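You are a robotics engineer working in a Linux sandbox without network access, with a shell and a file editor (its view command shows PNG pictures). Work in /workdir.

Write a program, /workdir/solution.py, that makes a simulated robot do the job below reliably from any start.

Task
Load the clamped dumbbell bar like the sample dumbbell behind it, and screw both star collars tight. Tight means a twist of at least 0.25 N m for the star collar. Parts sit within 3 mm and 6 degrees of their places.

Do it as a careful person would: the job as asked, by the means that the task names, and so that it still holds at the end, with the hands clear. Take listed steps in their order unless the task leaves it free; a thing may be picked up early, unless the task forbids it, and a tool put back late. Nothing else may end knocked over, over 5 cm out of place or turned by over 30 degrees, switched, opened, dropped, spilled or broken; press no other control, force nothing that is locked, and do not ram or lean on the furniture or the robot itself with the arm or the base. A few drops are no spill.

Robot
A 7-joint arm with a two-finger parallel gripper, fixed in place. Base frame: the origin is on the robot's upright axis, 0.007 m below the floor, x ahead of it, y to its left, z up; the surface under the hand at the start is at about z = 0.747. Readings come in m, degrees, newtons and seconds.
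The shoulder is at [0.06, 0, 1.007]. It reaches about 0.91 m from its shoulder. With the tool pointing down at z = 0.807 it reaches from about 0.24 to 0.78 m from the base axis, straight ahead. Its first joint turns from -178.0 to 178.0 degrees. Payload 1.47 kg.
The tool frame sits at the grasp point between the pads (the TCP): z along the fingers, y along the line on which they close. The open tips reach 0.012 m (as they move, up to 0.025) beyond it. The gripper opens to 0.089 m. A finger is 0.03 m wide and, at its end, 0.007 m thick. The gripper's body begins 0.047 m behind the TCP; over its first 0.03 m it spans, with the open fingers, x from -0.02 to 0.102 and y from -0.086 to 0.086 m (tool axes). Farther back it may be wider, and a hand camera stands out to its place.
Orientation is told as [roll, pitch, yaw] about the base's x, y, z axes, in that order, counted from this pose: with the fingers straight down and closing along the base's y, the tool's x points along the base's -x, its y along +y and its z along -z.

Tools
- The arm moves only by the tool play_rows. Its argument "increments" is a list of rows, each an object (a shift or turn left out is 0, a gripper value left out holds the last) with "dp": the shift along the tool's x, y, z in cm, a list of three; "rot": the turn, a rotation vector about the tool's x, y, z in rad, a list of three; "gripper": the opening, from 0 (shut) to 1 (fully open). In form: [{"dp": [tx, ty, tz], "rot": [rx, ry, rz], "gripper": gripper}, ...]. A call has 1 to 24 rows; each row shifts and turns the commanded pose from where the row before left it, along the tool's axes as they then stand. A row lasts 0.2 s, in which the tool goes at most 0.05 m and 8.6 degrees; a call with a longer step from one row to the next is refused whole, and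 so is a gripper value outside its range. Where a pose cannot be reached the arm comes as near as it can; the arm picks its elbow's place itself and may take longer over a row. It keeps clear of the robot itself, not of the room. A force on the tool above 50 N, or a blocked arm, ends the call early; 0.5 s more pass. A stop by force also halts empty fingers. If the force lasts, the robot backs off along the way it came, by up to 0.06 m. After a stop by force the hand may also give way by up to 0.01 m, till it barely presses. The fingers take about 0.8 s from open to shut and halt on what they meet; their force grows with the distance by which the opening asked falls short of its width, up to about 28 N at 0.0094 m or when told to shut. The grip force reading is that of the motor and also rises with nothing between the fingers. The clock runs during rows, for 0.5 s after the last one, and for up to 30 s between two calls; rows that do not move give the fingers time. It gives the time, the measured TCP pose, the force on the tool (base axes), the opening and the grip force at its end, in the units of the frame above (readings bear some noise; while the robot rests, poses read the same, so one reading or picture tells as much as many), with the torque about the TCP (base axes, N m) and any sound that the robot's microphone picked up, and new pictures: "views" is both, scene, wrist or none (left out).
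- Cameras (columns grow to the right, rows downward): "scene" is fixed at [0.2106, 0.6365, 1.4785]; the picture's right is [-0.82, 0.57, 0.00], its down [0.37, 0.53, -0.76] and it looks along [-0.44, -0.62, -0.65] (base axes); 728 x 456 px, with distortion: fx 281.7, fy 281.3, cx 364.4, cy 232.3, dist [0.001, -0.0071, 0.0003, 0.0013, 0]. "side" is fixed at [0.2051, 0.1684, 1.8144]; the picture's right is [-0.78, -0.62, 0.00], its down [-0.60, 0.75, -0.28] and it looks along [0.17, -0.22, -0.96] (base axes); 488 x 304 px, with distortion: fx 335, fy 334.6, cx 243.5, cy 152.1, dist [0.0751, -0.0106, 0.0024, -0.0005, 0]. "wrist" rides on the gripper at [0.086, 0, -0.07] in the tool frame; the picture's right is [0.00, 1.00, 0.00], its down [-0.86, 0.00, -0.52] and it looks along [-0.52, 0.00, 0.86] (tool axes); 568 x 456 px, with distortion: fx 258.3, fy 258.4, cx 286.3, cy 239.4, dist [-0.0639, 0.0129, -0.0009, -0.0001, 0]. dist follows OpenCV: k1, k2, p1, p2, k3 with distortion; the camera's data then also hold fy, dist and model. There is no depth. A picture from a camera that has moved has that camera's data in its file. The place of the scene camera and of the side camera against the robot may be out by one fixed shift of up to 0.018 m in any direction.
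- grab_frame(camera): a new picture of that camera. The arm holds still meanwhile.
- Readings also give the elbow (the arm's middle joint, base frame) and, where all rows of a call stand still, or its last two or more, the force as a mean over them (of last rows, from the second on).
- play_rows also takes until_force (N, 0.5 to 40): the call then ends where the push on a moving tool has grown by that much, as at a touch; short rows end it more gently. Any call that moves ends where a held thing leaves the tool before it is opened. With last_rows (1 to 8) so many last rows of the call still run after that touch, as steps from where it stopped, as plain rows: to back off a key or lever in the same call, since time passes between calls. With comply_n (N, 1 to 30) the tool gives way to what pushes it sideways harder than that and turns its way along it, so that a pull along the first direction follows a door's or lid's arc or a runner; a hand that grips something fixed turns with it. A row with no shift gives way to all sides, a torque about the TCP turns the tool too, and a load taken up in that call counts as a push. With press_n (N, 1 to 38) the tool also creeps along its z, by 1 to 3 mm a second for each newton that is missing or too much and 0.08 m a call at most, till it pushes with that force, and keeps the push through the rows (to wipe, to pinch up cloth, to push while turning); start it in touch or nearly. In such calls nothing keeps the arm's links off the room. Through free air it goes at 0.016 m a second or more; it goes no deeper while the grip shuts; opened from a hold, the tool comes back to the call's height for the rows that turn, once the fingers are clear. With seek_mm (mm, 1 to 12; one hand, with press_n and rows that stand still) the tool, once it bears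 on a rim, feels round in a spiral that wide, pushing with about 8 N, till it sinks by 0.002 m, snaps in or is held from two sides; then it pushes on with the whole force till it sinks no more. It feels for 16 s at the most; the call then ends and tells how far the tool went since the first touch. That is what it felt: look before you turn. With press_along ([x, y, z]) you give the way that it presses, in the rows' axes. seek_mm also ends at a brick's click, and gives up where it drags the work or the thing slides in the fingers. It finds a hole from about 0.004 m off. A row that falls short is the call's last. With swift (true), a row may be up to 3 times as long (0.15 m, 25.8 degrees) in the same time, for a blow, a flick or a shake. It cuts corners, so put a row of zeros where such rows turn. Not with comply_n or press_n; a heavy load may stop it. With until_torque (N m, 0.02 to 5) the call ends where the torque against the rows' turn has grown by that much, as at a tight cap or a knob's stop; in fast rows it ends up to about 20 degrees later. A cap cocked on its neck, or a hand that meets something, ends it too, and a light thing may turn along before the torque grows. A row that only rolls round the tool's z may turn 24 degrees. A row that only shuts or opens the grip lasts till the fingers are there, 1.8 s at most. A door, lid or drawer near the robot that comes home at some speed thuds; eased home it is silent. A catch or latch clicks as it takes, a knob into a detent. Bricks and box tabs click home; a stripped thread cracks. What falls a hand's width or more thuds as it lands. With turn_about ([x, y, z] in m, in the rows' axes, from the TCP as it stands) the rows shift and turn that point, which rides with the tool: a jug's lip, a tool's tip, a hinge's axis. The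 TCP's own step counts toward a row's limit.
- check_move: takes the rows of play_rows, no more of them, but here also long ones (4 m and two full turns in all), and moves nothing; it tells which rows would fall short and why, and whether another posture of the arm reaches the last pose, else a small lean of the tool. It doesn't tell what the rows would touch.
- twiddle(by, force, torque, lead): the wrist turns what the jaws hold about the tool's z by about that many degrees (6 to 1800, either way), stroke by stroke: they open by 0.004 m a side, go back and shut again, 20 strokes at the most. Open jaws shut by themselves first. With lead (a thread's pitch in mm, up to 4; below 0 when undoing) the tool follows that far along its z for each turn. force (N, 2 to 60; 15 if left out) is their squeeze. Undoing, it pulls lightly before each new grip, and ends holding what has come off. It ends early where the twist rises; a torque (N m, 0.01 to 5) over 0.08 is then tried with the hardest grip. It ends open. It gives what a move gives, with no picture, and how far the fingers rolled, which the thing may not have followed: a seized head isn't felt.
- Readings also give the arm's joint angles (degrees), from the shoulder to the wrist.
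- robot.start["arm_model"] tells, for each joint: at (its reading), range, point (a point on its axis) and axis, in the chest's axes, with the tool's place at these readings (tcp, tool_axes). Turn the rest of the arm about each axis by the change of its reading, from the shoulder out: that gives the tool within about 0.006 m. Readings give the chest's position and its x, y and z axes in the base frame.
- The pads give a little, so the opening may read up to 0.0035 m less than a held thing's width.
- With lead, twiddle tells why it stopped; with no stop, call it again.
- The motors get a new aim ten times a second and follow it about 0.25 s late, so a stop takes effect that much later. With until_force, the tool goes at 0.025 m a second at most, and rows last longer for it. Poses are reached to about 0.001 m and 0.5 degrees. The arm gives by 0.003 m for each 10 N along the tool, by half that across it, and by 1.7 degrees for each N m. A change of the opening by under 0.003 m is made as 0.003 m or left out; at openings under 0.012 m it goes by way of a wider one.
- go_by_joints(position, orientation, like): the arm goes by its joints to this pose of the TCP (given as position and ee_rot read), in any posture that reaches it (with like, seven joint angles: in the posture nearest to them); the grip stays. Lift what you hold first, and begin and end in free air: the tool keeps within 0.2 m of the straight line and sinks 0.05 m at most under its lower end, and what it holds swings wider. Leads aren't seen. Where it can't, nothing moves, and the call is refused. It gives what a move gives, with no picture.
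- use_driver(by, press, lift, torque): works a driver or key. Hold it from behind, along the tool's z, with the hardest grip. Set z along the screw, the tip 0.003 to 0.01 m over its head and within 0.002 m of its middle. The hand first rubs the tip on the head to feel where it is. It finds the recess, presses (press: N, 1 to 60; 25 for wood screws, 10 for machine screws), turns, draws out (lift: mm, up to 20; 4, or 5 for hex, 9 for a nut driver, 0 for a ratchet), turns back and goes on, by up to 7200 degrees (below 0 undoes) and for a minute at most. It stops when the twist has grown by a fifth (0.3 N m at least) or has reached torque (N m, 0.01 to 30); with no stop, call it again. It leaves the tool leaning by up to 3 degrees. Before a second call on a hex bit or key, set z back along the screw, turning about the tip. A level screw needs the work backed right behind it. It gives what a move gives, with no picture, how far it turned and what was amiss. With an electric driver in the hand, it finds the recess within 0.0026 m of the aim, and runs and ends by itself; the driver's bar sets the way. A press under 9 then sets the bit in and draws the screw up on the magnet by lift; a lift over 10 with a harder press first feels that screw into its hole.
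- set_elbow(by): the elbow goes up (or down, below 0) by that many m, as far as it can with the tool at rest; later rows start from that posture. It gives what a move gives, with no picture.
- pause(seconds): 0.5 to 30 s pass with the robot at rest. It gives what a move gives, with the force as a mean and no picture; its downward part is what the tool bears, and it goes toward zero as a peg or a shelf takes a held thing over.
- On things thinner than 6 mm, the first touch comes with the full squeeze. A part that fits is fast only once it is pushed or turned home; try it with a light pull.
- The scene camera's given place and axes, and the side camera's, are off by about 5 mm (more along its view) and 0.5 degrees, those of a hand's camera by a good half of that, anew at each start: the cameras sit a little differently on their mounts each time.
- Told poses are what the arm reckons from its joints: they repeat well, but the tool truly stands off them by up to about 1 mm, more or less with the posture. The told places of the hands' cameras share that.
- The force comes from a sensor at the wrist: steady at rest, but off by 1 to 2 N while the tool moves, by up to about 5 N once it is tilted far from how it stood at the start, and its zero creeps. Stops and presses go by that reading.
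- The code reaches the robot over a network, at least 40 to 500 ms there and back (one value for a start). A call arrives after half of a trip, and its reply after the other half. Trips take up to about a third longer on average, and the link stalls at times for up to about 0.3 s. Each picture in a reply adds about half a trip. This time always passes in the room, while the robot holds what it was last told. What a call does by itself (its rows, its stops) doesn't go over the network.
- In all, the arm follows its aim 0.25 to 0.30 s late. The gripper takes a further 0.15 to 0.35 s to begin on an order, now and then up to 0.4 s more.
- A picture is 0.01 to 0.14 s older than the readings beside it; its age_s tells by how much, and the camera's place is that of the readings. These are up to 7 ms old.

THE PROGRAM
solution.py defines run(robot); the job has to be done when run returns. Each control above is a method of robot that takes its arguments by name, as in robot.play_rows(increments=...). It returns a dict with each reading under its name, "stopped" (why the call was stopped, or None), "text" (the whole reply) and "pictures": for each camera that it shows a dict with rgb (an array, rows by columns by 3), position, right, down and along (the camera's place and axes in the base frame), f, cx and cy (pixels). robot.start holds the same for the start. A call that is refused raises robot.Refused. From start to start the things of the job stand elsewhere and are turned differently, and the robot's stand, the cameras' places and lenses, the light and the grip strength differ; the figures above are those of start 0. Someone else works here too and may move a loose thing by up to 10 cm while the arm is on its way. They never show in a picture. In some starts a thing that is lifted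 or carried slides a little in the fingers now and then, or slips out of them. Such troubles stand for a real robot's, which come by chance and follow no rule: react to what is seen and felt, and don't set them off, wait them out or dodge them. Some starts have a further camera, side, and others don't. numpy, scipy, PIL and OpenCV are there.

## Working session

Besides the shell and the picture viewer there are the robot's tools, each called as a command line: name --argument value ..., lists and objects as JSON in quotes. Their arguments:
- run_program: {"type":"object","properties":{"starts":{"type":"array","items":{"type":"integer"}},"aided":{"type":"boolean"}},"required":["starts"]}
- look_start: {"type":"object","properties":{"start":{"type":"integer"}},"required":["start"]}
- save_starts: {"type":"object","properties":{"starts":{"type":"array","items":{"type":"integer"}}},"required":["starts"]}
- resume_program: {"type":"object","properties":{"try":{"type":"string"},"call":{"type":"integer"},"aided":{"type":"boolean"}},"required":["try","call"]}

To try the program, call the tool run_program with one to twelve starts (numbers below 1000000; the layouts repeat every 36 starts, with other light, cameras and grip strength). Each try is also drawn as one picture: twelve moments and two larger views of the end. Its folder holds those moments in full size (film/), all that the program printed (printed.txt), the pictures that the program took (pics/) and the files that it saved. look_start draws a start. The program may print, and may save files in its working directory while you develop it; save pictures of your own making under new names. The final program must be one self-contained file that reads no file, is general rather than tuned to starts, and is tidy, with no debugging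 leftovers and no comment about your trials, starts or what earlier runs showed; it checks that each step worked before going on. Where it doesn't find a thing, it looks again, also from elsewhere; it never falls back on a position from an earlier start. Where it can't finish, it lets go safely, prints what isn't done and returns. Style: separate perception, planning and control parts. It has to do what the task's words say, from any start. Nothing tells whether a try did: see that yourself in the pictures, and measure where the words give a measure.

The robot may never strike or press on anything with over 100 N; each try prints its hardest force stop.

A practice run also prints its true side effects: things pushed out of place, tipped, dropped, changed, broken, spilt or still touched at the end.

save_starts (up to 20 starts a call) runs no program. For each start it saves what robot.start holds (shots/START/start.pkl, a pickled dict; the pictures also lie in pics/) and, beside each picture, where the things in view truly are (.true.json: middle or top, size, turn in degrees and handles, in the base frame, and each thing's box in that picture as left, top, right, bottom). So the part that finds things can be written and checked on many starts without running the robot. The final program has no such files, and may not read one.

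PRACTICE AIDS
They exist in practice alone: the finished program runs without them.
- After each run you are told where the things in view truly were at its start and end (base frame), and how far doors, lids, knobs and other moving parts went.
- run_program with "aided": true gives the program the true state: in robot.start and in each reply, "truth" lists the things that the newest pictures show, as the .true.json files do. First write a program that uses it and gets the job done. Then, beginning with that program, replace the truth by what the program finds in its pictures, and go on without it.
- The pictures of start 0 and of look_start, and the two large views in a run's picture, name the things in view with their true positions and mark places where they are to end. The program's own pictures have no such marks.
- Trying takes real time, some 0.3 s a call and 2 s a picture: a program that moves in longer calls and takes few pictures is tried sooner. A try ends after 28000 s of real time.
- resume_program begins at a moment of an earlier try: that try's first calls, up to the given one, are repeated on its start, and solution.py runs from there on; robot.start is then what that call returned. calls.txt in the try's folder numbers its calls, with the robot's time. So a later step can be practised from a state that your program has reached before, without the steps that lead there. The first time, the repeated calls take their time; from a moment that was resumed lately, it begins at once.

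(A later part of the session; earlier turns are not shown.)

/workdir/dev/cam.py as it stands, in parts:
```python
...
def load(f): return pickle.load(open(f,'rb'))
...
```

run_program --starts '[42,37,56,48,39,44]' --aided true

```text
start 42: the program ran to its end; ended at 25 s after 15 calls; force stops 0; side effects: none; picture: runs/010_start42/film.png
truly, at the start (base frame, m): red weight plate middle [0.441, 0.577, 0.787], turned 17.0 degrees; red weight plate middle [0.402, 0.703, 0.787], turned 17.0 degrees; blue weight plate middle [0.466, 0.493, 0.776], turned 17.0 degrees; blue weight plate middle [0.415, 0.661, 0.776], turned 17.0 degrees; yellow weight plate middle [0.453, 0.535, 0.768], turned 17.0 degrees; red weight plate middle [0.497, 0.231, 0.787], turned 58.0 degrees; red weight plate middle [0.609, 0.161, 0.787], turned 58.0 degrees; blue weight plate middle [0.459, 0.254, 0.776], turned 58.0 degrees; blue weight plate middle [0.571, 0.185, 0.776], turned 58.0 degrees; yellow weight plate middle [0.646, 0.138, 0.768], turned 58.0 degrees; star collar middle [0.428, 0.619, 0.767], turned -72.0 degrees; star collar middle [0.534, 0.208, 0.767], turned -30.0 degrees; slotted plate holder middle [0.553, 0.196, 0.744], turned -32.0 degrees
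truly, at the end (base frame, m): red weight plate middle [0.441, 0.577, 0.787], turned 17.0 degrees; red weight plate middle [0.402, 0.703, 0.787], turned 17.0 degrees; blue weight plate middle [0.466, 0.493, 0.776], turned 17.0 degrees; blue weight plate middle [0.415, 0.661, 0.776], turned 17.0 degrees; yellow weight plate middle [0.453, 0.535, 0.768], turned 17.0 degrees; red weight plate middle [0.497, 0.231, 0.787], turned 58.0 degrees; red weight plate middle [0.609, 0.161, 0.787], turned 58.0 degrees; blue weight plate middle [0.459, 0.254, 0.776], turned 58.0 degrees; blue weight plate middle [0.571, 0.185, 0.776], turned 58.0 degrees; yellow weight plate middle [0.646, 0.138, 0.768], turned 58.0 degrees; star collar middle [0.428, 0.619, 0.767], turned -72.0 degrees; star collar middle [0.534, 0.208, 0.767], turned -30.0 degrees; slotted plate holder middle [0.553, 0.196, 0.744], turned -32.0 degrees; sample dumbbell middle [0.723, 0.417, 0.778], turned -84.0 degrees
0.3560768961906433 Place(origin=array([0.61 , 0.415, 0.742]), yaw=np.int64(160))
survey 4.9 [35.5, -40.2, 1.1, 133.5, 1.1, 58.7, -1.0] [ 37. -40.   0. 134.   0.  59.  -0.] [ 0.   0.1 -0.2] [-0.98 -1.09 -1.42]
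0.5134676098823547 Place(origin=array([0.574, 0.385, 0.742]), yaw=np.float64(125.0245664377928))
cal0 8.6 [28.8, 38.5, -19.1, 68.8, 45.7, 86.4, -112.3] [  17.   37.    0.   70.   35.   82. -108.] [-0.  -0.1 -0.1] [ 0.12 -0.48 -0.43]
cal1 11.1 [54.5, 39.3, -27.0, 66.0, 17.0, 78.4, -87.2] [ 38.  37.   0.  67.  -0.  77. -79.] [-0.4  0.   0.2] [ 0.09 -0.01 -0.16]
cal2 14.8 [76.5, 24.3, -46.1, 100.9, 23.9, 49.0, -15.4] [ 37.  18.   0. 102.   0.  46.  -0.] [-0.1  0.   0.2] [-0.48 -0.49 -0.72]
cal3 18.4 [65.1, 46.4, -51.8, 65.2, 34.8, 83.3, 62.2] [36. 36.  0. 67. -0. 77. 79.] [-0.4  0.1 -0.1] [-0.07  0.1  -0.14]
cal4 20.9 [94.6, 55.7, -67.9, 71.6, 15.4, 76.2, 82.2] [ 57.  37.   0.  70. -35.  82. 108.] [-0.1  0.   0. ] [-0.84 -0.01 -0.77]
holder0 25.1 [69.0, 3.8, -53.0, 122.3, 18.2, 45.5, -53.2] [ 17.   2.   0. 122.  14.  45. -50.] [ 0.1 -0.3  0.1] [-0.56 -0.61 -0.64]

start 37: the program ran to its end; ended at 31 s after 21 calls; force stops 0; side effects: none; picture: runs/010_start37/film.png
truly, at the start (base frame, m): red weight plate middle [0.438, 0.145, 0.8], turned -18.0 degrees; red weight plate middle [0.478, 0.271, 0.8], turned -18.0 degrees; blue weight plate middle [0.411, 0.061, 0.789], turned -18.0 degrees; blue weight plate middle [0.464, 0.229, 0.789], turned -18.0 degrees; yellow weight plate middle [0.424, 0.103, 0.781], turned -18.0 degrees; red weight plate middle [0.335, -0.092, 0.8], turned 20.0 degrees; red weight plate middle [0.38, -0.216, 0.8], turned 20.0 degrees; blue weight plate middle [0.32, -0.051, 0.789], turned 20.0 degrees; blue weight plate middle [0.365, -0.175, 0.789], turned 20.0 degrees; yellow weight plate middle [0.396, -0.258, 0.781], turned 20.0 degrees; star collar middle [0.451, 0.187, 0.78], turned -107.0 degrees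; star collar middle [0.35, -0.134, 0.78], turned -68.0 degrees; slotted plate holder middle [0.358, -0.154, 0.757], turned -70.0 degrees; slotted plate holder middle [0.444, 0.166, 0.757], turned -108.0 degrees; sample dumbbell middle [0.623, -0.12, 0.791], turned -107.0 degrees
truly, at the end (base frame, m): red weight plate middle [0.438, 0.145, 0.8], turned -18.0 degrees; red weight plate middle [0.478, 0.271, 0.8], turned -18.0 degrees; blue weight plate middle [0.411, 0.061, 0.789], turned -18.0 degrees; blue weight plate middle [0.464, 0.229, 0.789], turned -18.0 degrees; yellow weight plate middle [0.424, 0.103, 0.781], turned -18.0 degrees; red weight plate middle [0.335, -0.092, 0.8], turned 20.0 degrees; red weight plate middle [0.38, -0.216, 0.8], turned 20.0 degrees; blue weight plate middle [0.32, -0.051, 0.789], turned 20.0 degrees; blue weight plate middle [0.365, -0.175, 0.789], turned 20.0 degrees; yellow weight plate middle [0.396, -0.258, 0.781], turned 20.0 degrees; star collar middle [0.451, 0.187, 0.78], turned -107.0 degrees; star collar middle [0.35, -0.134, 0.78], turned -68.0 degrees; slotted plate holder middle [0.358, -0.154, 0.757], turned -70.0 degrees; sample dumbbell middle [0.623, -0.12, 0.791], turned -107.0 degrees; slotted plate holder middle [0.444, 0.166, 0.757], turned -108.0 degrees
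0.4043023884296417 Place(origin=array([0.535, 0.005, 0.742]), yaw=np.int64(80))
survey 4.8 [0.5, -40.4, 0.1, 133.7, 0.0, 58.7, -0.1] [  1. -40.   0. 134.   0.  59.  -0.] [-0.1  0.1  0.4] [0.35 0.14 0.25]
0.5171722173690796 Place(origin=array([0.535, 0.011, 0.742]), yaw=np.float64(80.5909058424478))
cal0 8.3 [17.8, 8.3, -44.8, 112.8, 39.8, 77.8, -123.1] [ -25.    6.    0.  113.   35.   75. -120.] [0.3 0.2 0.2] [0.09 0.12 0.01]
cal1 10.6 [35.9, 2.3, -33.6, 115.6, 1.5, 62.2, -79.6] [  3.   2.   0. 116.   0.  62. -78.] [0.1 0.1 0.3] [ 0.12  0.02 -0.21]
cal2 14.1 [30.0, -15.1, -28.0, 138.7, -11.0, 40.2, 7.8] [  1. -13.   0. 139.   0.  39.  -0.] [-0.1 -0.   0.1] [ 0.11  0.11 -0.02]
cal3 17.6 [23.7, 2.1, -24.2, 115.6, 1.2, 62.7, 77.5] [ -0.   2.   0. 116.   0.  62.  78.] [0.2 0.1 0.1] [-0.22  0.03 -0.11]
cal4 19.9 [38.7, 5.8, -11.8, 113.8, -33.9, 74.2, 119.1] [ 27.   6.   0. 114. -35.  75. 120.] [-0.   0.2 -0.1] [ 0.01  0.17 -0.37]
sample0 23.0 [15.9, -5.6, -37.9, 127.6, -2.6, 34.0, -3.4] [-23.  -4.   0. 128.   4.  34.  -8.] [ 0.  -0.1  0.3] [0.22 0.1  0.17]
sample1 25.3 [23.4, -7.9, -22.8, 135.1, -28.8, 24.9, 40.4] [  0.  -7.   0. 135. -23.  24.  36.] [-0.4 -0.  -0.1] [0.28 0.5  0.11]
holder0 28.0 [37.6, -19.9, -6.8, 142.3, -18.3, 48.7, 59.8] [ 30. -20.   0. 142. -15.  48.  57.] [-0.4 -0.6  0. ] [-0.23  0.41 -0.04]
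holder1 31.2 [17.4, -55.3, -48.6, 152.1, -32.7, 62.2, -26.1] [-38. -36.   0. 154.  15.  55. -66.] [-0.  -0.   0.1] [-0.42 -0.01 -0.14]

start 56: the program ran to its end; ended at 31 s after 15 calls; force stops 0; side effects: none; picture: runs/010_start56/film.png
truly, at the start (base frame, m): red weight plate middle [0.242, 0.479, 0.798], turned 48.0 degrees; red weight plate middle [0.144, 0.567, 0.798], turned 48.0 degrees; blue weight plate middle [0.308, 0.42, 0.787], turned 48.0 degrees; blue weight plate middle [0.177, 0.538, 0.787], turned 48.0 degrees; yellow weight plate middle [0.275, 0.449, 0.779], turned 48.0 degrees; red weight plate middle [0.413, 0.214, 0.798], turned 58.0 degrees; red weight plate middle [0.526, 0.145, 0.798], turned 58.0 degrees; blue weight plate middle [0.376, 0.237, 0.787], turned 58.0 degrees; blue weight plate middle [0.488, 0.168, 0.787], turned 58.0 degrees; yellow weight plate middle [0.563, 0.122, 0.779], turned 58.0 degrees; star collar middle [0.21, 0.508, 0.779], turned -41.0 degrees; star collar middle [0.451, 0.191, 0.779], turned -30.0 degrees; slotted plate holder middle [0.47, 0.18, 0.755], turned -32.0 degrees; sample dumbbell middle [0.583, 0.381, 0.79], turned -43.0 degrees
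truly, at the end (base frame, m): red weight plate middle [0.242, 0.479, 0.798], turned 48.0 degrees; red weight plate middle [0.144, 0.567, 0.798], turned 48.0 degrees; blue weight plate middle [0.308, 0.42, 0.787], turned 48.0 degrees; blue weight plate middle [0.177, 0.538, 0.787], turned 48.0 degrees; yellow weight plate middle [0.275, 0.449, 0.779], turned 48.0 degrees; red weight plate middle [0.413, 0.214, 0.798], turned 58.0 degrees; red weight plate middle [0.526, 0.145, 0.798], turned 58.0 degrees; blue weight plate middle [0.376, 0.237, 0.787], turned 58.0 degrees; blue weight plate middle [0.488, 0.168, 0.787], turned 58.0 degrees; yellow weight plate middle [0.563, 0.122, 0.779], turned 58.0 degrees; star collar middle [0.21, 0.508, 0.779], turned -41.0 degrees; star collar middle [0.451, 0.191, 0.779], turned -30.0 degrees; slotted plate holder middle [0.47, 0.18, 0.755], turned -32.0 degrees; sample dumbbell middle [0.583, 0.381, 0.79], turned -43.0 degrees
0.5375961065292358 Place(origin=array([0.4  , 0.38 , 0.742]), yaw=np.int64(130))
survey 5.5 [46.3, -40.4, 1.3, 133.6, 1.3, 58.7, -1.1] [ 48. -40.   0. 134.  -0.  59.   0.] [ 0.   0.  -0.1] [ 0.17 -0.03 -0.11]
0.813447117805481 Place(origin=array([0.403, 0.38 , 0.742]), yaw=np.float64(132.1714572162978))
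cal0 10.0 [57.3, 15.2, -37.6, 104.8, 42.8, 80.1, -122.6] [  24.   12.    0.  106.   35.   75. -118.] [-0.1  0.2 -0.5] [ 0.11  0.14 -0.01]
cal1 13.3 [79.7, 10.6, -32.7, 106.8, 6.3, 64.4, -83.1] [ 49.   9.   0. 107.  -0.  64. -79.] [ 0.2  0.3 -0.1] [ 0.04 -0.04 -0.03]
cal2 17.9 [84.3, -7.7, -35.8, 131.7, -6.8, 39.8, 4.9] [ 48.  -6.   0. 132.   0.  39.  -0.] [-0.  -0.2  0.1] [0.12 0.04 0.14]
cal3 22.4 [78.7, 10.4, -34.5, 107.4, 6.6, 64.3, 73.7] [ 47.   9.   0. 108.   0.  64.  78.] [-0.1  0.2 -0.2] [-0.02  0.01  0.15]
cal4 25.7 [102.5, 13.5, -33.4, 106.9, -28.5, 71.6, 113.0] [ 72.  12.   0. 106. -35.  75. 118.] [-0.1  0.2  0.1] [-0.06 -0.05  0.19]
holder0 30.6 [83.4, -30.8, -60.9, 137.7, -25.0, 47.9, -19.3] [ 18. -14.   0. 138.  13.  45. -48.] [-0.1  0.1 -0.5] [ 0.1  -0.13 -0.12]

start 48: the program ran to its end; ended at 28 s after 15 calls; force stops 0; side effects: none; picture: runs/010_start48/film.png
truly, at the start (base frame, m): red weight plate middle [0.19, 0.502, 0.801], turned 47.0 degrees; red weight plate middle [0.094, 0.593, 0.801], turned 47.0 degrees; blue weight plate middle [0.254, 0.442, 0.79], turned 47.0 degrees; blue weight plate middle [0.126, 0.562, 0.79], turned 47.0 degrees; yellow weight plate middle [0.222, 0.472, 0.782], turned 47.0 degrees; red weight plate middle [0.47, 0.333, 0.801], turned 45.0 degrees; red weight plate middle [0.563, 0.239, 0.801], turned 45.0 degrees; blue weight plate middle [0.44, 0.365, 0.79], turned 45.0 degrees; blue weight plate middle [0.532, 0.271, 0.79], turned 45.0 degrees; yellow weight plate middle [0.594, 0.208, 0.782], turned 45.0 degrees; star collar middle [0.158, 0.532, 0.781], turned -43.0 degrees; star collar middle [0.501, 0.302, 0.781], turned -44.0 degrees; slotted plate holder middle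 [0.517, 0.286, 0.758], turned -45.0 degrees; sample dumbbell middle [0.508, 0.527, 0.793], turned -63.0 degrees; slotted plate holder middle [0.174, 0.517, 0.758], turned -43.0 degrees
truly, at the end (base frame, m): red weight plate middle [0.19, 0.502, 0.801], turned 47.0 degrees; red weight plate middle [0.094, 0.593, 0.801], turned 47.0 degrees; blue weight plate middle [0.254, 0.442, 0.79], turned 47.0 degrees; blue weight plate middle [0.126, 0.562, 0.79], turned 47.0 degrees; yellow weight plate middle [0.222, 0.472, 0.782], turned 47.0 degrees; red weight plate middle [0.47, 0.333, 0.801], turned 45.0 degrees; red weight plate middle [0.563, 0.239, 0.801], turned 45.0 degrees; blue weight plate middle [0.44, 0.365, 0.79], turned 45.0 degrees; blue weight plate middle [0.532, 0.271, 0.79], turned 45.0 degrees; yellow weight plate middle [0.594, 0.208, 0.782], turned 45.0 degrees; star collar middle [0.158, 0.532, 0.781], turned -43.0 degrees; star collar middle [0.501, 0.302, 0.781], turned -44.0 degrees; slotted plate holder middle [0.174, 0.517, 0.758], turned -43.0 degrees; sample dumbbell middle [0.508, 0.527, 0.793], turned -63.0 degrees
0.35248038172721863 Place(origin=array([0.38 , 0.48 , 0.742]), yaw=np.int64(140))
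survey 5.1 [54.6, -40.2, 1.0, 133.4, 1.2, 58.9, -1.0] [ 56. -40.   0. 133.   0.  59.  -0.] [0. 0. 0.] [ 0.05 -0.1  -0.24]
0.38167521357536316 Place(origin=array([0.374, 0.483, 0.742]), yaw=np.float64(144.30442246975647))
cal0 9.2 [57.0, 25.7, -27.6, 89.4, 45.2, 82.6, -118.7] [  35.   23.    0.   91.   35.   77. -113.] [-0.1  0.3 -0.1] [0.12 0.15 0.  ]
cal1 12.0 [82.4, 23.9, -30.0, 89.7, 12.7, 69.4, -86.9] [ 58.  21.   0.  90.   0.  68. -79.] [0.2 0.2 0.4] [-0.04  0.05 -0.01]
cal2 16.1 [97.9, 7.5, -42.4, 118.0, 8.2, 41.7, -6.0] [ 57.   5.   0. 118.   0.  41.  -0.] [0.2 0.3 0. ] [-0.01  0.02  0.14]
cal3 20.1 [95.9, 30.3, -51.8, 89.3, 24.4, 72.6, 63.7] [56. 21.  0. 91. -0. 68. 79.] [-0.   0.1 -0.1] [ 0.02 -0.1   0.03]
cal4 23.2 [120.5, 33.1, -54.2, 92.6, -9.3, 69.2, 97.4] [ 79.  23.   0.  91. -35.  77. 114.] [ 0.1 -0.1  0.2] [ 0.15 -0.38  0.03]
holder0 27.1 [122.8, -0.1, -41.1, 123.1, -12.4, 45.2, 42.6] [ 82.  -0.   0. 123. -12.  45.  42.] [ 0.  -0.1 -0. ] [-0.06 -0.01 -0.1 ]

start 39: the program ran to its end; ended at 25 s after 13 calls; force stops 0; side effects: none; picture: runs/010_start39/film.png
truly, at the start (base frame, m): red weight plate middle [0.184, 0.585, 0.804], turned 37.0 degrees; red weight plate middle [0.104, 0.69, 0.804], turned 37.0 degrees; blue weight plate middle [0.238, 0.516, 0.793], turned 37.0 degrees; blue weight plate middle [0.131, 0.655, 0.793], turned 37.0 degrees; yellow weight plate middle [0.211, 0.551, 0.785], turned 37.0 degrees; red weight plate middle [0.402, 0.417, 0.804], turned 65.0 degrees; red weight plate middle [0.522, 0.361, 0.804], turned 65.0 degrees; blue weight plate middle [0.362, 0.436, 0.793], turned 65.0 degrees; blue weight plate middle [0.482, 0.379, 0.793], turned 65.0 degrees; yellow weight plate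 middle [0.561, 0.342, 0.785], turned 65.0 degrees; star collar middle [0.158, 0.62, 0.785], turned -52.0 degrees; star collar middle [0.442, 0.398, 0.785], turned -24.0 degrees; slotted plate holder middle [0.462, 0.389, 0.761], turned -25.0 degrees
truly, at the end (base frame, m): red weight plate middle [0.184, 0.585, 0.804], turned 37.0 degrees; red weight plate middle [0.104, 0.69, 0.804], turned 37.0 degrees; blue weight plate middle [0.238, 0.516, 0.793], turned 37.0 degrees; blue weight plate middle [0.131, 0.655, 0.793], turned 37.0 degrees; yellow weight plate middle [0.211, 0.551, 0.785], turned 37.0 degrees; red weight plate middle [0.402, 0.417, 0.804], turned 65.0 degrees; red weight plate middle [0.522, 0.361, 0.804], turned 65.0 degrees; blue weight plate middle [0.362, 0.436, 0.793], turned 65.0 degrees; blue weight plate middle [0.482, 0.379, 0.793], turned 65.0 degrees; yellow weight plate middle [0.561, 0.342, 0.785], turned 65.0 degrees; star collar middle [0.158, 0.62, 0.785], turned -52.0 degrees; star collar middle [0.442, 0.398, 0.785], turned -24.0 degrees; slotted plate holder middle [0.171, 0.603, 0.761], turned -53.0 degrees; sample dumbbell middle [0.381, 0.818, 0.796], turned -38.0 degrees; slotted plate holder middle [0.462, 0.389, 0.761], turned -25.0 degrees; sample sign middle [0.536, 0.901, 0.829], turned -35.0 degrees
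0.4068753719329834 Place(origin=array([0.335, 0.62 , 0.742]), yaw=np.int64(150))
survey 5.1 [64.3, -40.0, 1.3, 133.3, 1.2, 59.0, -1.0] [ 66. -40.   0. 134.  -0.  59.   0.] [0.5 0.1 0. ] [0.44 0.5  0.13]
0.49365541338920593 Place(origin=array([0.329, 0.62 , 0.742]), yaw=np.float64(142.07697151322537))
cal0 9.3 [52.8, 47.4, -11.3, 53.1, 42.7, 89.2, -106.5] [  47.   47.    0.   54.   35.   86. -104.] [0.  0.3 0.6] [0.1  0.79 0.35]
cal1 12.3 [85.9, 33.7, -25.8, 76.8, 15.8, 64.5, -87.2] [ 68.  31.   0.  77.  -0.  63. -79.] [-0.   0.1  0.2] [ 0.25 -0.03  0.11]
cal2 16.7 [99.8, 30.3, -41.6, 91.8, 25.9, 51.7, -15.8] [66. 24.  0. 93.  0. 48. -0.] [ 0.   0.  -0.1] [ 0.03 -0.14  0.39]
cal3 21.0 [84.0, 54.8, -46.2, 45.6, 36.0, 89.9, 66.5] [66. 48.  0. 48. -0. 84. 79.] [-0.1  0.3  0.2] [0.01 0.07 0.35]
cal4 24.0 [113.7, 60.0, -63.0, 55.9, 15.9, 81.9, 82.6] [ 86.  46.   0.  55. -35.  86. 104.] [-0.1  0.  -0. ] [ 0.38 -0.06  0.33]

start 44: the program ran to its end; ended at 33 s after 19 calls; force stops 0; side effects: none; picture: runs/010_start44/film.png
truly, at the start (base frame, m): red weight plate middle [0.271, 0.298, 0.788], turned 7.0 degrees; red weight plate middle [0.254, 0.428, 0.788], turned 7.0 degrees; blue weight plate middle [0.282, 0.21, 0.777], turned 7.0 degrees; blue weight plate middle [0.259, 0.385, 0.777], turned 7.0 degrees; yellow weight plate middle [0.276, 0.254, 0.769], turned 7.0 degrees; red weight plate middle [0.403, 0.025, 0.788], turned 8.0 degrees; red weight plate middle [0.421, -0.106, 0.788], turned 8.0 degrees; blue weight plate middle [0.397, 0.069, 0.777], turned 8.0 degrees; blue weight plate middle [0.415, -0.062, 0.777], turned 8.0 degrees; yellow weight plate middle [0.426, -0.15, 0.769], turned 8.0 degrees; star collar middle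 [0.265, 0.341, 0.768], turned -82.0 degrees; star collar middle [0.409, -0.019, 0.768], turned -81.0 degrees; slotted plate holder middle [0.268, 0.319, 0.745], turned -83.0 degrees
truly, at the end (base frame, m): red weight plate middle [0.271, 0.298, 0.788], turned 7.0 degrees; red weight plate middle [0.254, 0.428, 0.788], turned 7.0 degrees; blue weight plate middle [0.282, 0.21, 0.777], turned 7.0 degrees; blue weight plate middle [0.259, 0.385, 0.777], turned 7.0 degrees; yellow weight plate middle [0.276, 0.254, 0.769], turned 7.0 degrees; red weight plate middle [0.403, 0.025, 0.788], turned 8.0 degrees; red weight plate middle [0.421, -0.106, 0.788], turned 8.0 degrees; blue weight plate middle [0.397, 0.069, 0.777], turned 8.0 degrees; blue weight plate middle [0.415, -0.062, 0.777], turned 8.0 degrees; yellow weight plate middle [0.426, -0.15, 0.769], turned 8.0 degrees; star collar middle [0.265, 0.341, 0.768], turned -82.0 degrees; star collar middle [0.409, -0.019, 0.768], turned -81.0 degrees; slotted plate holder middle [0.412, -0.041, 0.745], turned -82.0 degrees; sample dumbbell middle [0.625, 0.077, 0.78], turned -103.0 degrees; slotted plate holder middle [0.268, 0.319, 0.745], turned -83.0 degrees
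0.1569294035434723 Place(origin=array([0.415, 0.005, 0.742]), yaw=np.int64(160))
survey 4.7 [1.1, -40.4, -0.2, 133.6, -0.3, 58.7, 0.2] [  1. -40.   0. 134.  -0.  59.   0.] [-0.1  0.4 -0.2] [-0.02  0.09  0.04]
0.2794693112373352 Place(origin=array([0.412, 0.035, 0.742]), yaw=np.float64(8.806702245076192))
cal0 8.8 [33.9, -26.8, -56.0, 135.8, 12.8, 69.1, -108.7] [ -29.  -14.    0.  134.   32.   78. -127.] [ 0.2  0.2 -0.3] [ 0.22 -0.06  0.03]
cal1 11.6 [31.5, -23.2, -21.7, 139.0, -9.1, 62.9, -70.1] [  8. -21.   0. 139.   0.  62. -78.] [0.2 0.2 0.2] [-0.06  0.09  0.01]
cal2 15.5 [10.4, -41.0, -4.9, 159.2, -4.6, 46.8, 3.3] [  5. -41.   0. 159.   0.  47.  -0.] [ 0.  -0.1  0.2] [0.19 0.09 0.06]
cal3 19.5 [-7.3, -22.1, 10.0, 139.4, 4.2, 62.5, 74.2] [  4. -22.   0. 139.  -0.  62.  78.] [ 0.1  0.1 -0.1] [ 0.06 -0.04  0.02]
cal4 22.2 [-4.0, -19.0, 40.5, 135.4, -22.0, 72.6, 117.3] [ 40. -14.   0. 134. -32.  78. 127.] [-0.4 -0.1  0.1] [-0.18  0.08  0.06]
sample0 25.8 [-4.1, -9.3, 4.9, 134.4, -8.8, 32.6, 20.4] [  1.  -9.   0. 134. -10.  33.  21.] [-0.3  0.2 -0. ] [ 0.2  -0.04 -0.03]
sample1 28.7 [3.6, 0.8, 20.6, 125.9, -35.2, 32.8, 63.7] [ 24.   1.   0. 126. -35.  33.  64.] [-0.1  0.4 -0.1] [0.19 0.38 0.1 ]
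holder0 32.2 [2.6, -37.9, -12.9, 158.2, -5.0, 44.8, -13.8] [-10. -37.   0. 158.   7.  45. -23.] [ 0.3 -0.3 -0.1] [-0.15 -0.08 -0.02]
```

```bash
ls /workdir/runs
```

```text
003_start23
004_start23
005_start23
006_start23
007_start23
008_start23
009_start23
010_start37
010_start39
010_start42
010_start44
010_start48
010_start56
```

```bash
cd /workdir && cat > dev/show.py <<'E'
import sys,pickle,cv2,numpy as np
out=sys.argv[1]; sc=float(sys.argv[2]); cols=int(sys.argv[3]); ims=[]
for f in sys.argv[4:]:
    crop=None; key=None
    if ':' in f: f,c=f.split(':'); crop=list(map(int,c.split(',')))
    label='/'.join(f.split('/')[-2:])
    if '@' in f: f,key=f.split('@')
    if f.endswith('pkl'):
        d=pickle.load(open(f,'rb')); d=d['shots'][key] if key else d; im=d['rgb'][:,:,::-1]
    else: im=cv2.imread(f)
    if crop: im=im[crop[1]:crop[3],crop[0]:crop[2]]
    im=cv2.resize(im,None,fx=sc,fy=sc,interpolation=cv2.INTER_CUBIC if sc>1 else cv2.INTER_AREA)
    cv2.putText(im,label,(3,14),0,0.45,(0,255,255),1)
    ims.append(im)
h=max(i.shape[0] for i in ims); w=max(i.shape[1] for i in ims)
ims=[cv2.copyMakeBorder(i,0,h-i.shape[0],0,w-i.shape[1],0) for i in ims]
while len(ims)%cols: ims.append(np.zeros_like(ims[0]))
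cv2.imwrite(out,np.vstack([np.hstack(ims[i:i+cols]) for i in range(0,len(ims),cols)]))
E
python dev/show.py tmp/a.png 1 3 $(for s in 42 37 56 48 39 44; do echo runs/010_start$s/shots.pkl@survey; done); ls -la --time-style=full-iso runs/010_start*/shots.pkl; ls runs/010_start42/pics
```

```text
-rw-r--r-- 1 agent agent 7803817 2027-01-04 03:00:06.578966922 +0000 runs/010_start37/shots.pkl
-rw-r--r-- 1 agent agent 4683259 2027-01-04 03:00:01.390966674 +0000 runs/010_start39/shots.pkl
-rw-r--r-- 1 agent agent 5463175 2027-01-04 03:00:02.272642017 +0000 runs/010_start42/shots.pkl
-rw-r--r-- 1 agent agent 7022614 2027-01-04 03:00:17.279119679 +0000 runs/010_start44/shots.pkl
-rw-r--r-- 1 agent agent 5463464 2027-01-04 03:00:13.535081700 +0000 runs/010_start48/shots.pkl
-rw-r--r-- 1 agent agent 5463329 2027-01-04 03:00:04.715380177 +0000 runs/010_start56/shots.pkl
000_scene.json
000_scene.png
000_side.json
000_side.png
000_wrist.json
000_wrist.png
003_wrist.json
003_wrist.png
006_wrist.json
006_wrist.png
009_wrist.json
009_wrist.png
011_wrist.json
011_wrist.png
014_wrist.json
014_wrist.png
016_wrist.json
016_wrist.png
019_wrist.json
019_wrist.png
```

View /workdir/tmp/a.png

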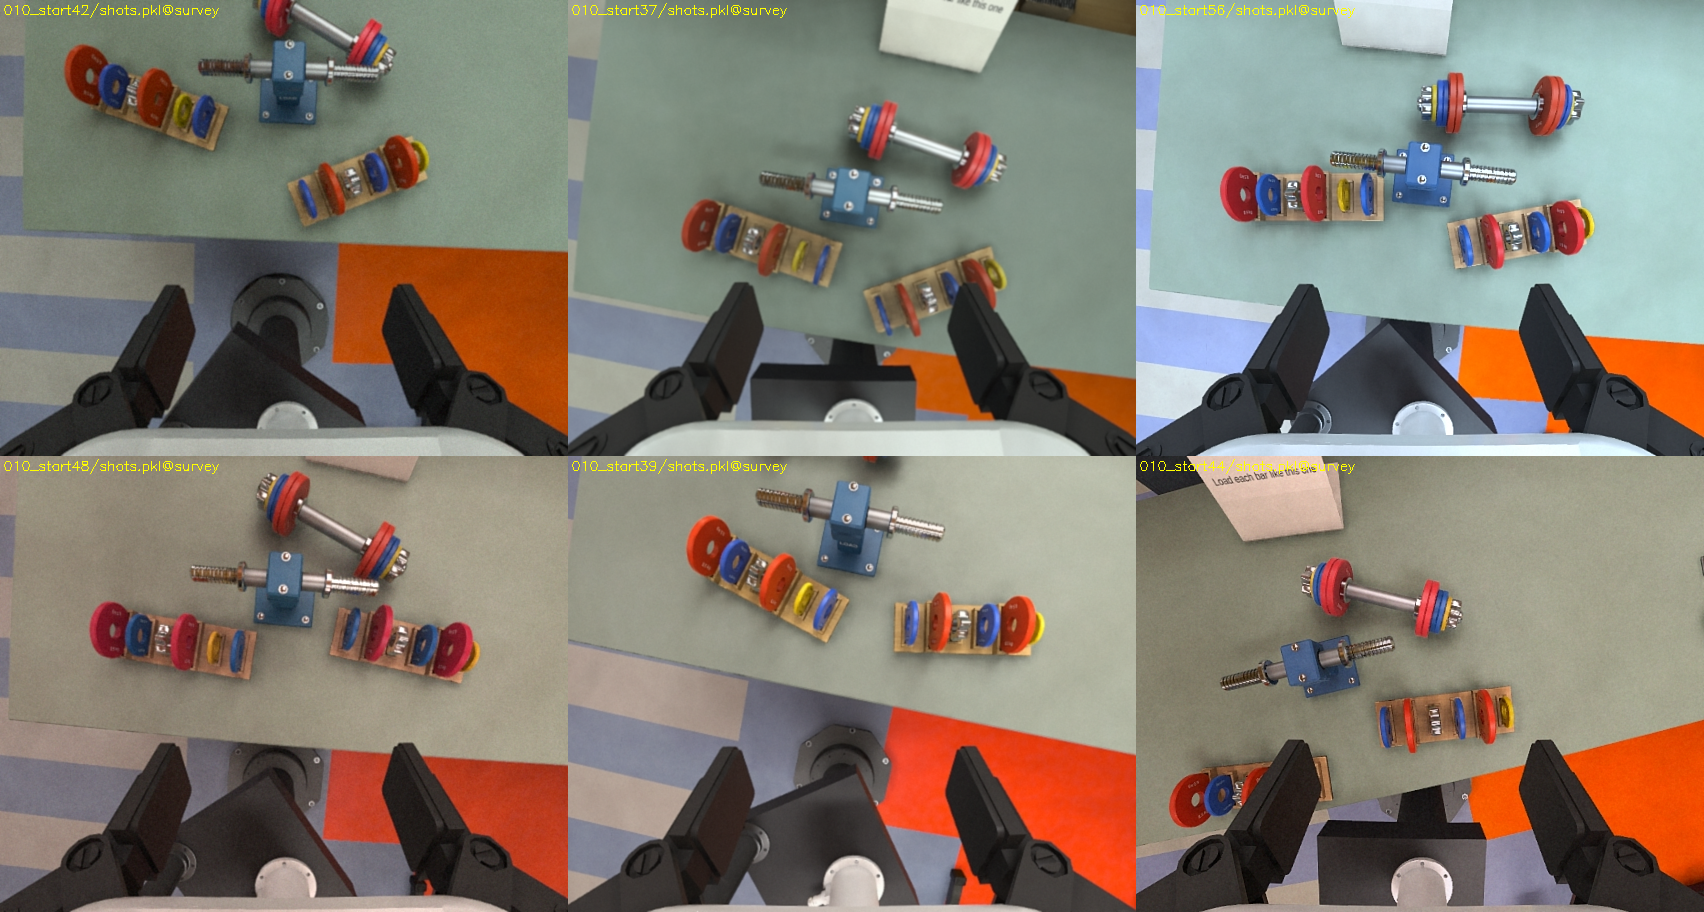

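```bash
cd /workdir && python dev/show.py tmp/a.png 2.6 2 runs/010_start56/shots.pkl@cal2:110,90,470,330 runs/010_start56/shots.pkl@cal1:110,60,470,300 runs/010_start56/shots.pkl@holder0:110,90,470,300 runs/010_start37/shots.pkl@holder0:110,90,470,300
```

```text
(no output)
```

View /workdir/tmp/a.png

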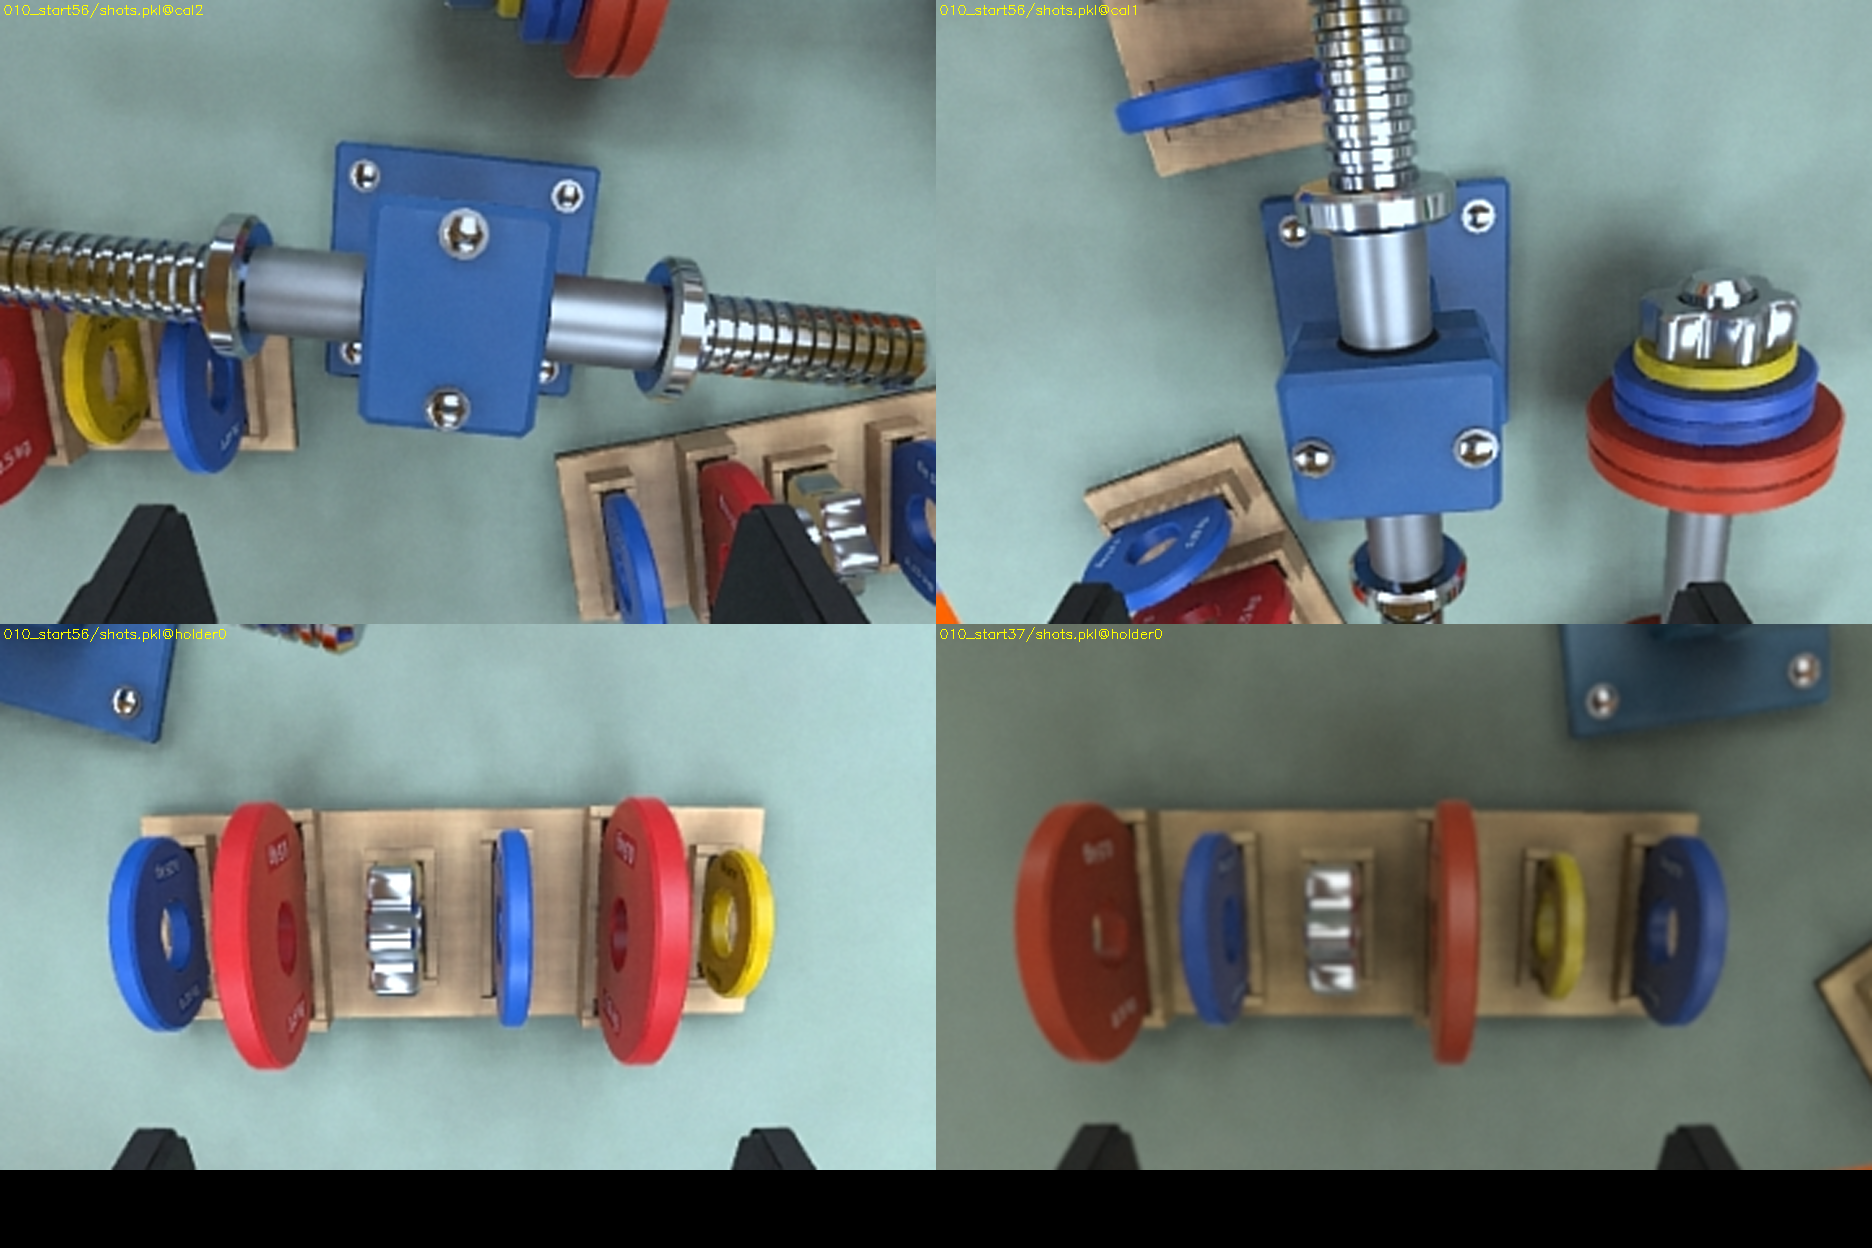

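```bash
cd /workdir && python - <<'E'
import json,glob
for i in range(36):
    s=set()
    for f in glob.glob(f'shots/{i}/pics/*.true.json'):
        for t in json.load(open(f))['things']:
            if 'sample' in t['name'] or 'holder' in t['name']: s.add((t['name'],tuple(t['size'])))
    print(i,sorted(s))
E
python dev/show.py tmp/a.png 2 2 runs/010_start37/shots.pkl@sample0:60,60,500,330 runs/010_start37/shots.pkl@cal2:60,60,500,330 runs/010_start39/shots.pkl@cal2:60,0,500,270 runs/010_start48/shots.pkl@cal0:60,20,500,290
```

```text
0 [('slotted plate holder', (0.264, 0.091, 0.025))]
1 [('slotted plate holder', (0.264, 0.091, 0.025))]
2 [('slotted plate holder', (0.264, 0.091, 0.025))]
3 [('slotted plate holder', (0.264, 0.091, 0.025))]
4 [('slotted plate holder', (0.264, 0.091, 0.025))]
5 [('slotted plate holder', (0.264, 0.091, 0.025))]
6 []
7 [('slotted plate holder', (0.264, 0.091, 0.025))]
8 [('sample dumbbell', (0.288, 0.094, 0.094)), ('slotted plate holder', (0.264, 0.091, 0.025))]
9 [('slotted plate holder', (0.264, 0.091, 0.025))]
10 [('slotted plate holder', (0.264, 0.091, 0.025))]
11 [('sample dumbbell', (0.288, 0.094, 0.094)), ('slotted plate holder', (0.264, 0.091, 0.025))]
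12 [('sample dumbbell', (0.288, 0.094, 0.094)), ('slotted plate holder', (0.264, 0.091, 0.025))]
13 [('slotted plate holder', (0.264, 0.091, 0.025))]
14 [('slotted plate holder', (0.264, 0.091, 0.025))]
15 [('slotted plate holder', (0.264, 0.091, 0.025))]
16 [('slotted plate holder', (0.264, 0.091, 0.025))]
17 []
18 [('slotted plate holder', (0.264, 0.091, 0.025))]
19 [('slotted plate holder', (0.264, 0.091, 0.025))]
20 [('slotted plate holder', (0.264, 0.091, 0.025))]
21 [('slotted plate holder', (0.264, 0.091, 0.025))]
22 [('sample dumbbell', (0.288, 0.094, 0.094)), ('slotted plate holder', (0.264, 0.091, 0.025))]
23 [('sample dumbbell', (0.288, 0.094, 0.094)), ('slotted plate holder', (0.264, 0.091, 0.025))]
24 [('slotted plate holder', (0.264, 0.091, 0.025))]
25 [('slotted plate holder', (0.264, 0.091, 0.025))]
26 [('slotted plate holder', (0.264, 0.091, 0.025))]
27 []
28 [('slotted plate holder', (0.264, 0.091, 0.025))]
29 [('slotted plate holder', (0.264, 0.091, 0.025))]
30 [('sample dumbbell', (0.288, 0.094, 0.094)), ('slotted plate holder', (0.264, 0.091, 0.025))]
31 [('slotted plate holder', (0.264, 0.091, 0.025))]
32 [('slotted plate holder', (0.264, 0.091, 0.025))]
33 [('slotted plate holder', (0.264, 0.091, 0.025))]
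34 [('slotted plate holder', (0.264, 0.091, 0.025))]
35 [('sample dumbbell', (0.288, 0.094, 0.094)), ('slotted plate holder', (0.264, 0.091, 0.025))]
```

View /workdir/tmp/a.png

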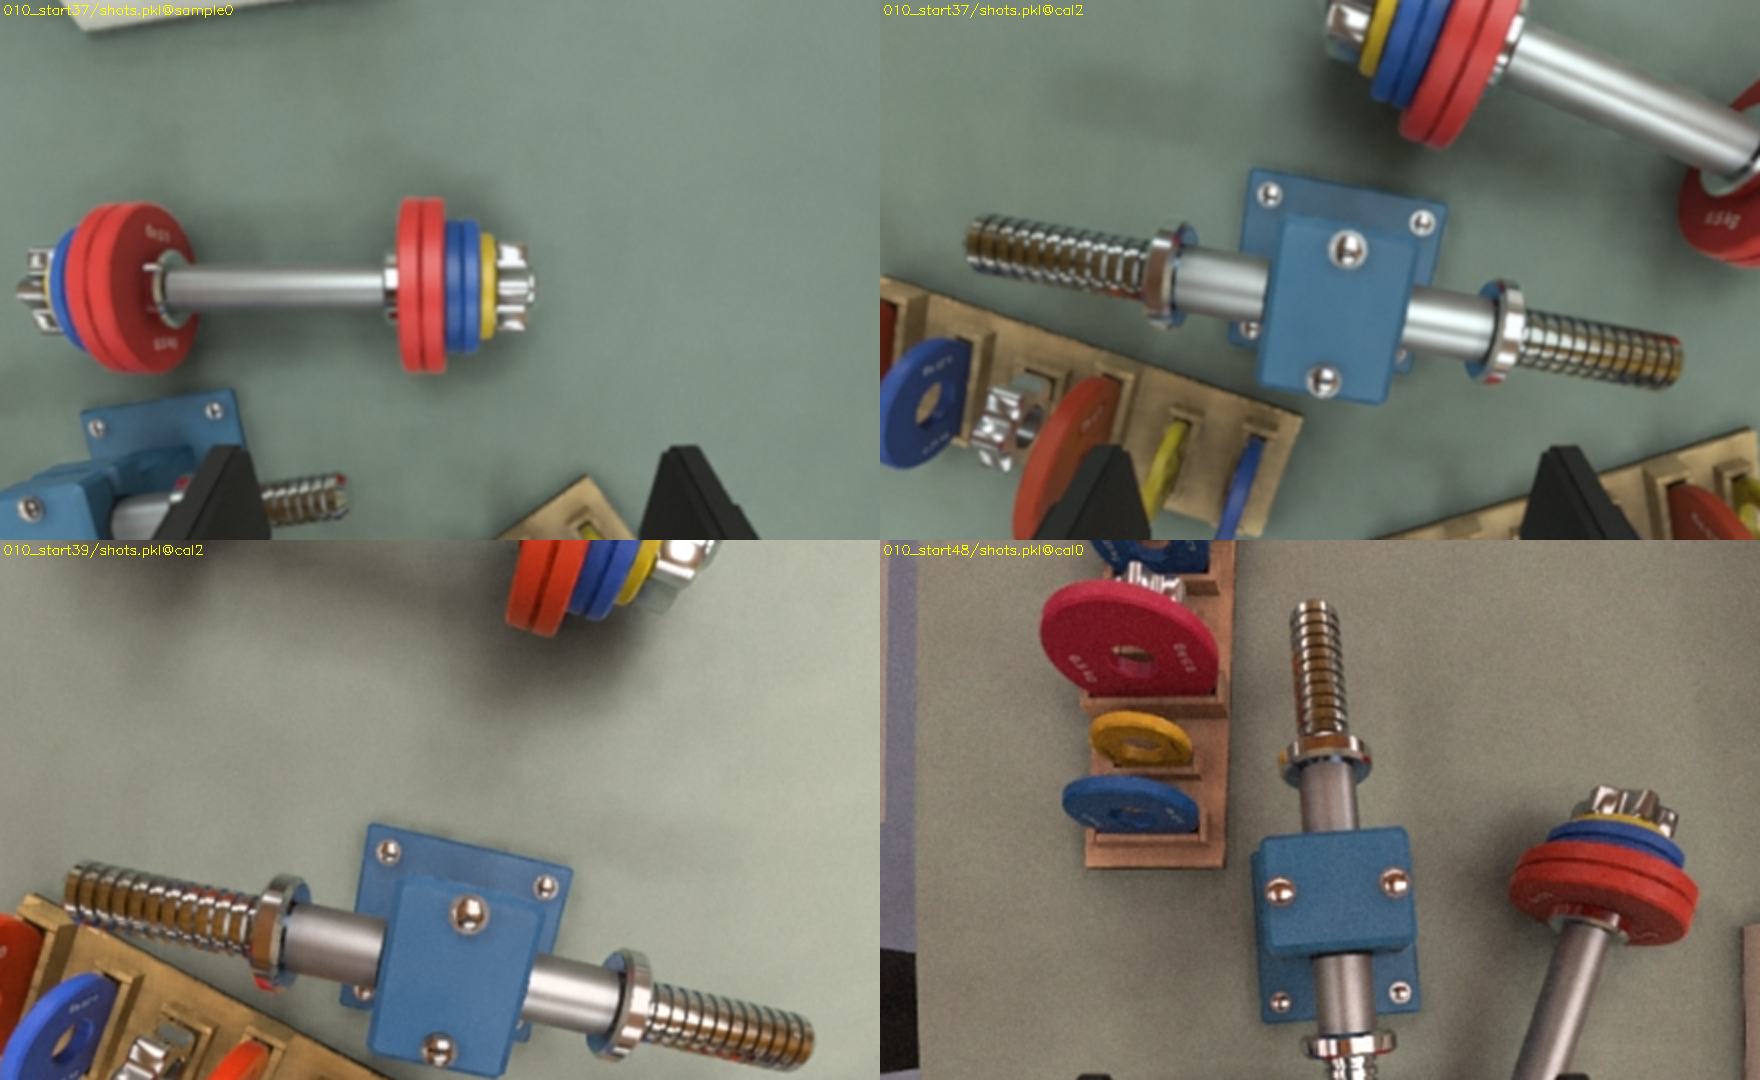

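```bash
cd /workdir && python dev/show.py tmp/a.png 2 2 runs/010_start44/shots.pkl@sample0:60,100,500,300 runs/010_start42/shots.pkl@cal2:100,0,540,260; python - <<'E'
import pickle,glob
for f in sorted(glob.glob('runs/010*/shots.pkl')):
    S=pickle.load(open(f,'rb'))['shots']; s=set()
    for d in S.values():
        T=d['truth']; T=T['things'] if isinstance(T,dict) else T
        for t in T:
            if 'sample' in t['name']: s.add((t['name'],tuple(t['size']),tuple(t['centre']),tuple(t['foot_top_z'])))
    print(f,s)
E
```

```text
runs/010_start37/shots.pkl {('sample sign', (0.2, 0.131, 0.162), (0.864, -0.149, 0.825), (0.744, 0.906)), ('sample dumbbell', (0.288, 0.094, 0.094), (0.623, -0.12, 0.791), (0.744, 0.838))}
runs/010_start39/shots.pkl {('sample sign', (0.2, 0.131, 0.162), (0.536, 0.901, 0.829), (0.749, 0.91)), ('sample dumbbell', (0.288, 0.094, 0.094), (0.381, 0.818, 0.796), (0.749, 0.843))}
runs/010_start42/shots.pkl {('sample dumbbell', (0.288, 0.094, 0.094), (0.723, 0.417, 0.778), (0.731, 0.825)), ('sample sign', (0.2, 0.131, 0.162), (0.828, 0.648, 0.812), (0.731, 0.893))}
runs/010_start44/shots.pkl {('sample dumbbell', (0.288, 0.094, 0.094), (0.625, 0.077, 0.78), (0.732, 0.827)), ('sample sign', (0.2, 0.131, 0.162), (0.828, 0.268, 0.813), (0.732, 0.894))}
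runs/010_start48/shots.pkl {('sample sign', (0.2, 0.131, 0.162), (0.677, 0.659, 0.826), (0.745, 0.907)), ('sample dumbbell', (0.288, 0.094, 0.094), (0.508, 0.527, 0.793), (0.745, 0.84))}
runs/010_start56/shots.pkl {('sample dumbbell', (0.288, 0.094, 0.094), (0.583, 0.381, 0.79), (0.743, 0.837)), ('sample sign', (0.2, 0.131, 0.162), (0.576, 0.645, 0.824), (0.743, 0.904))}
```

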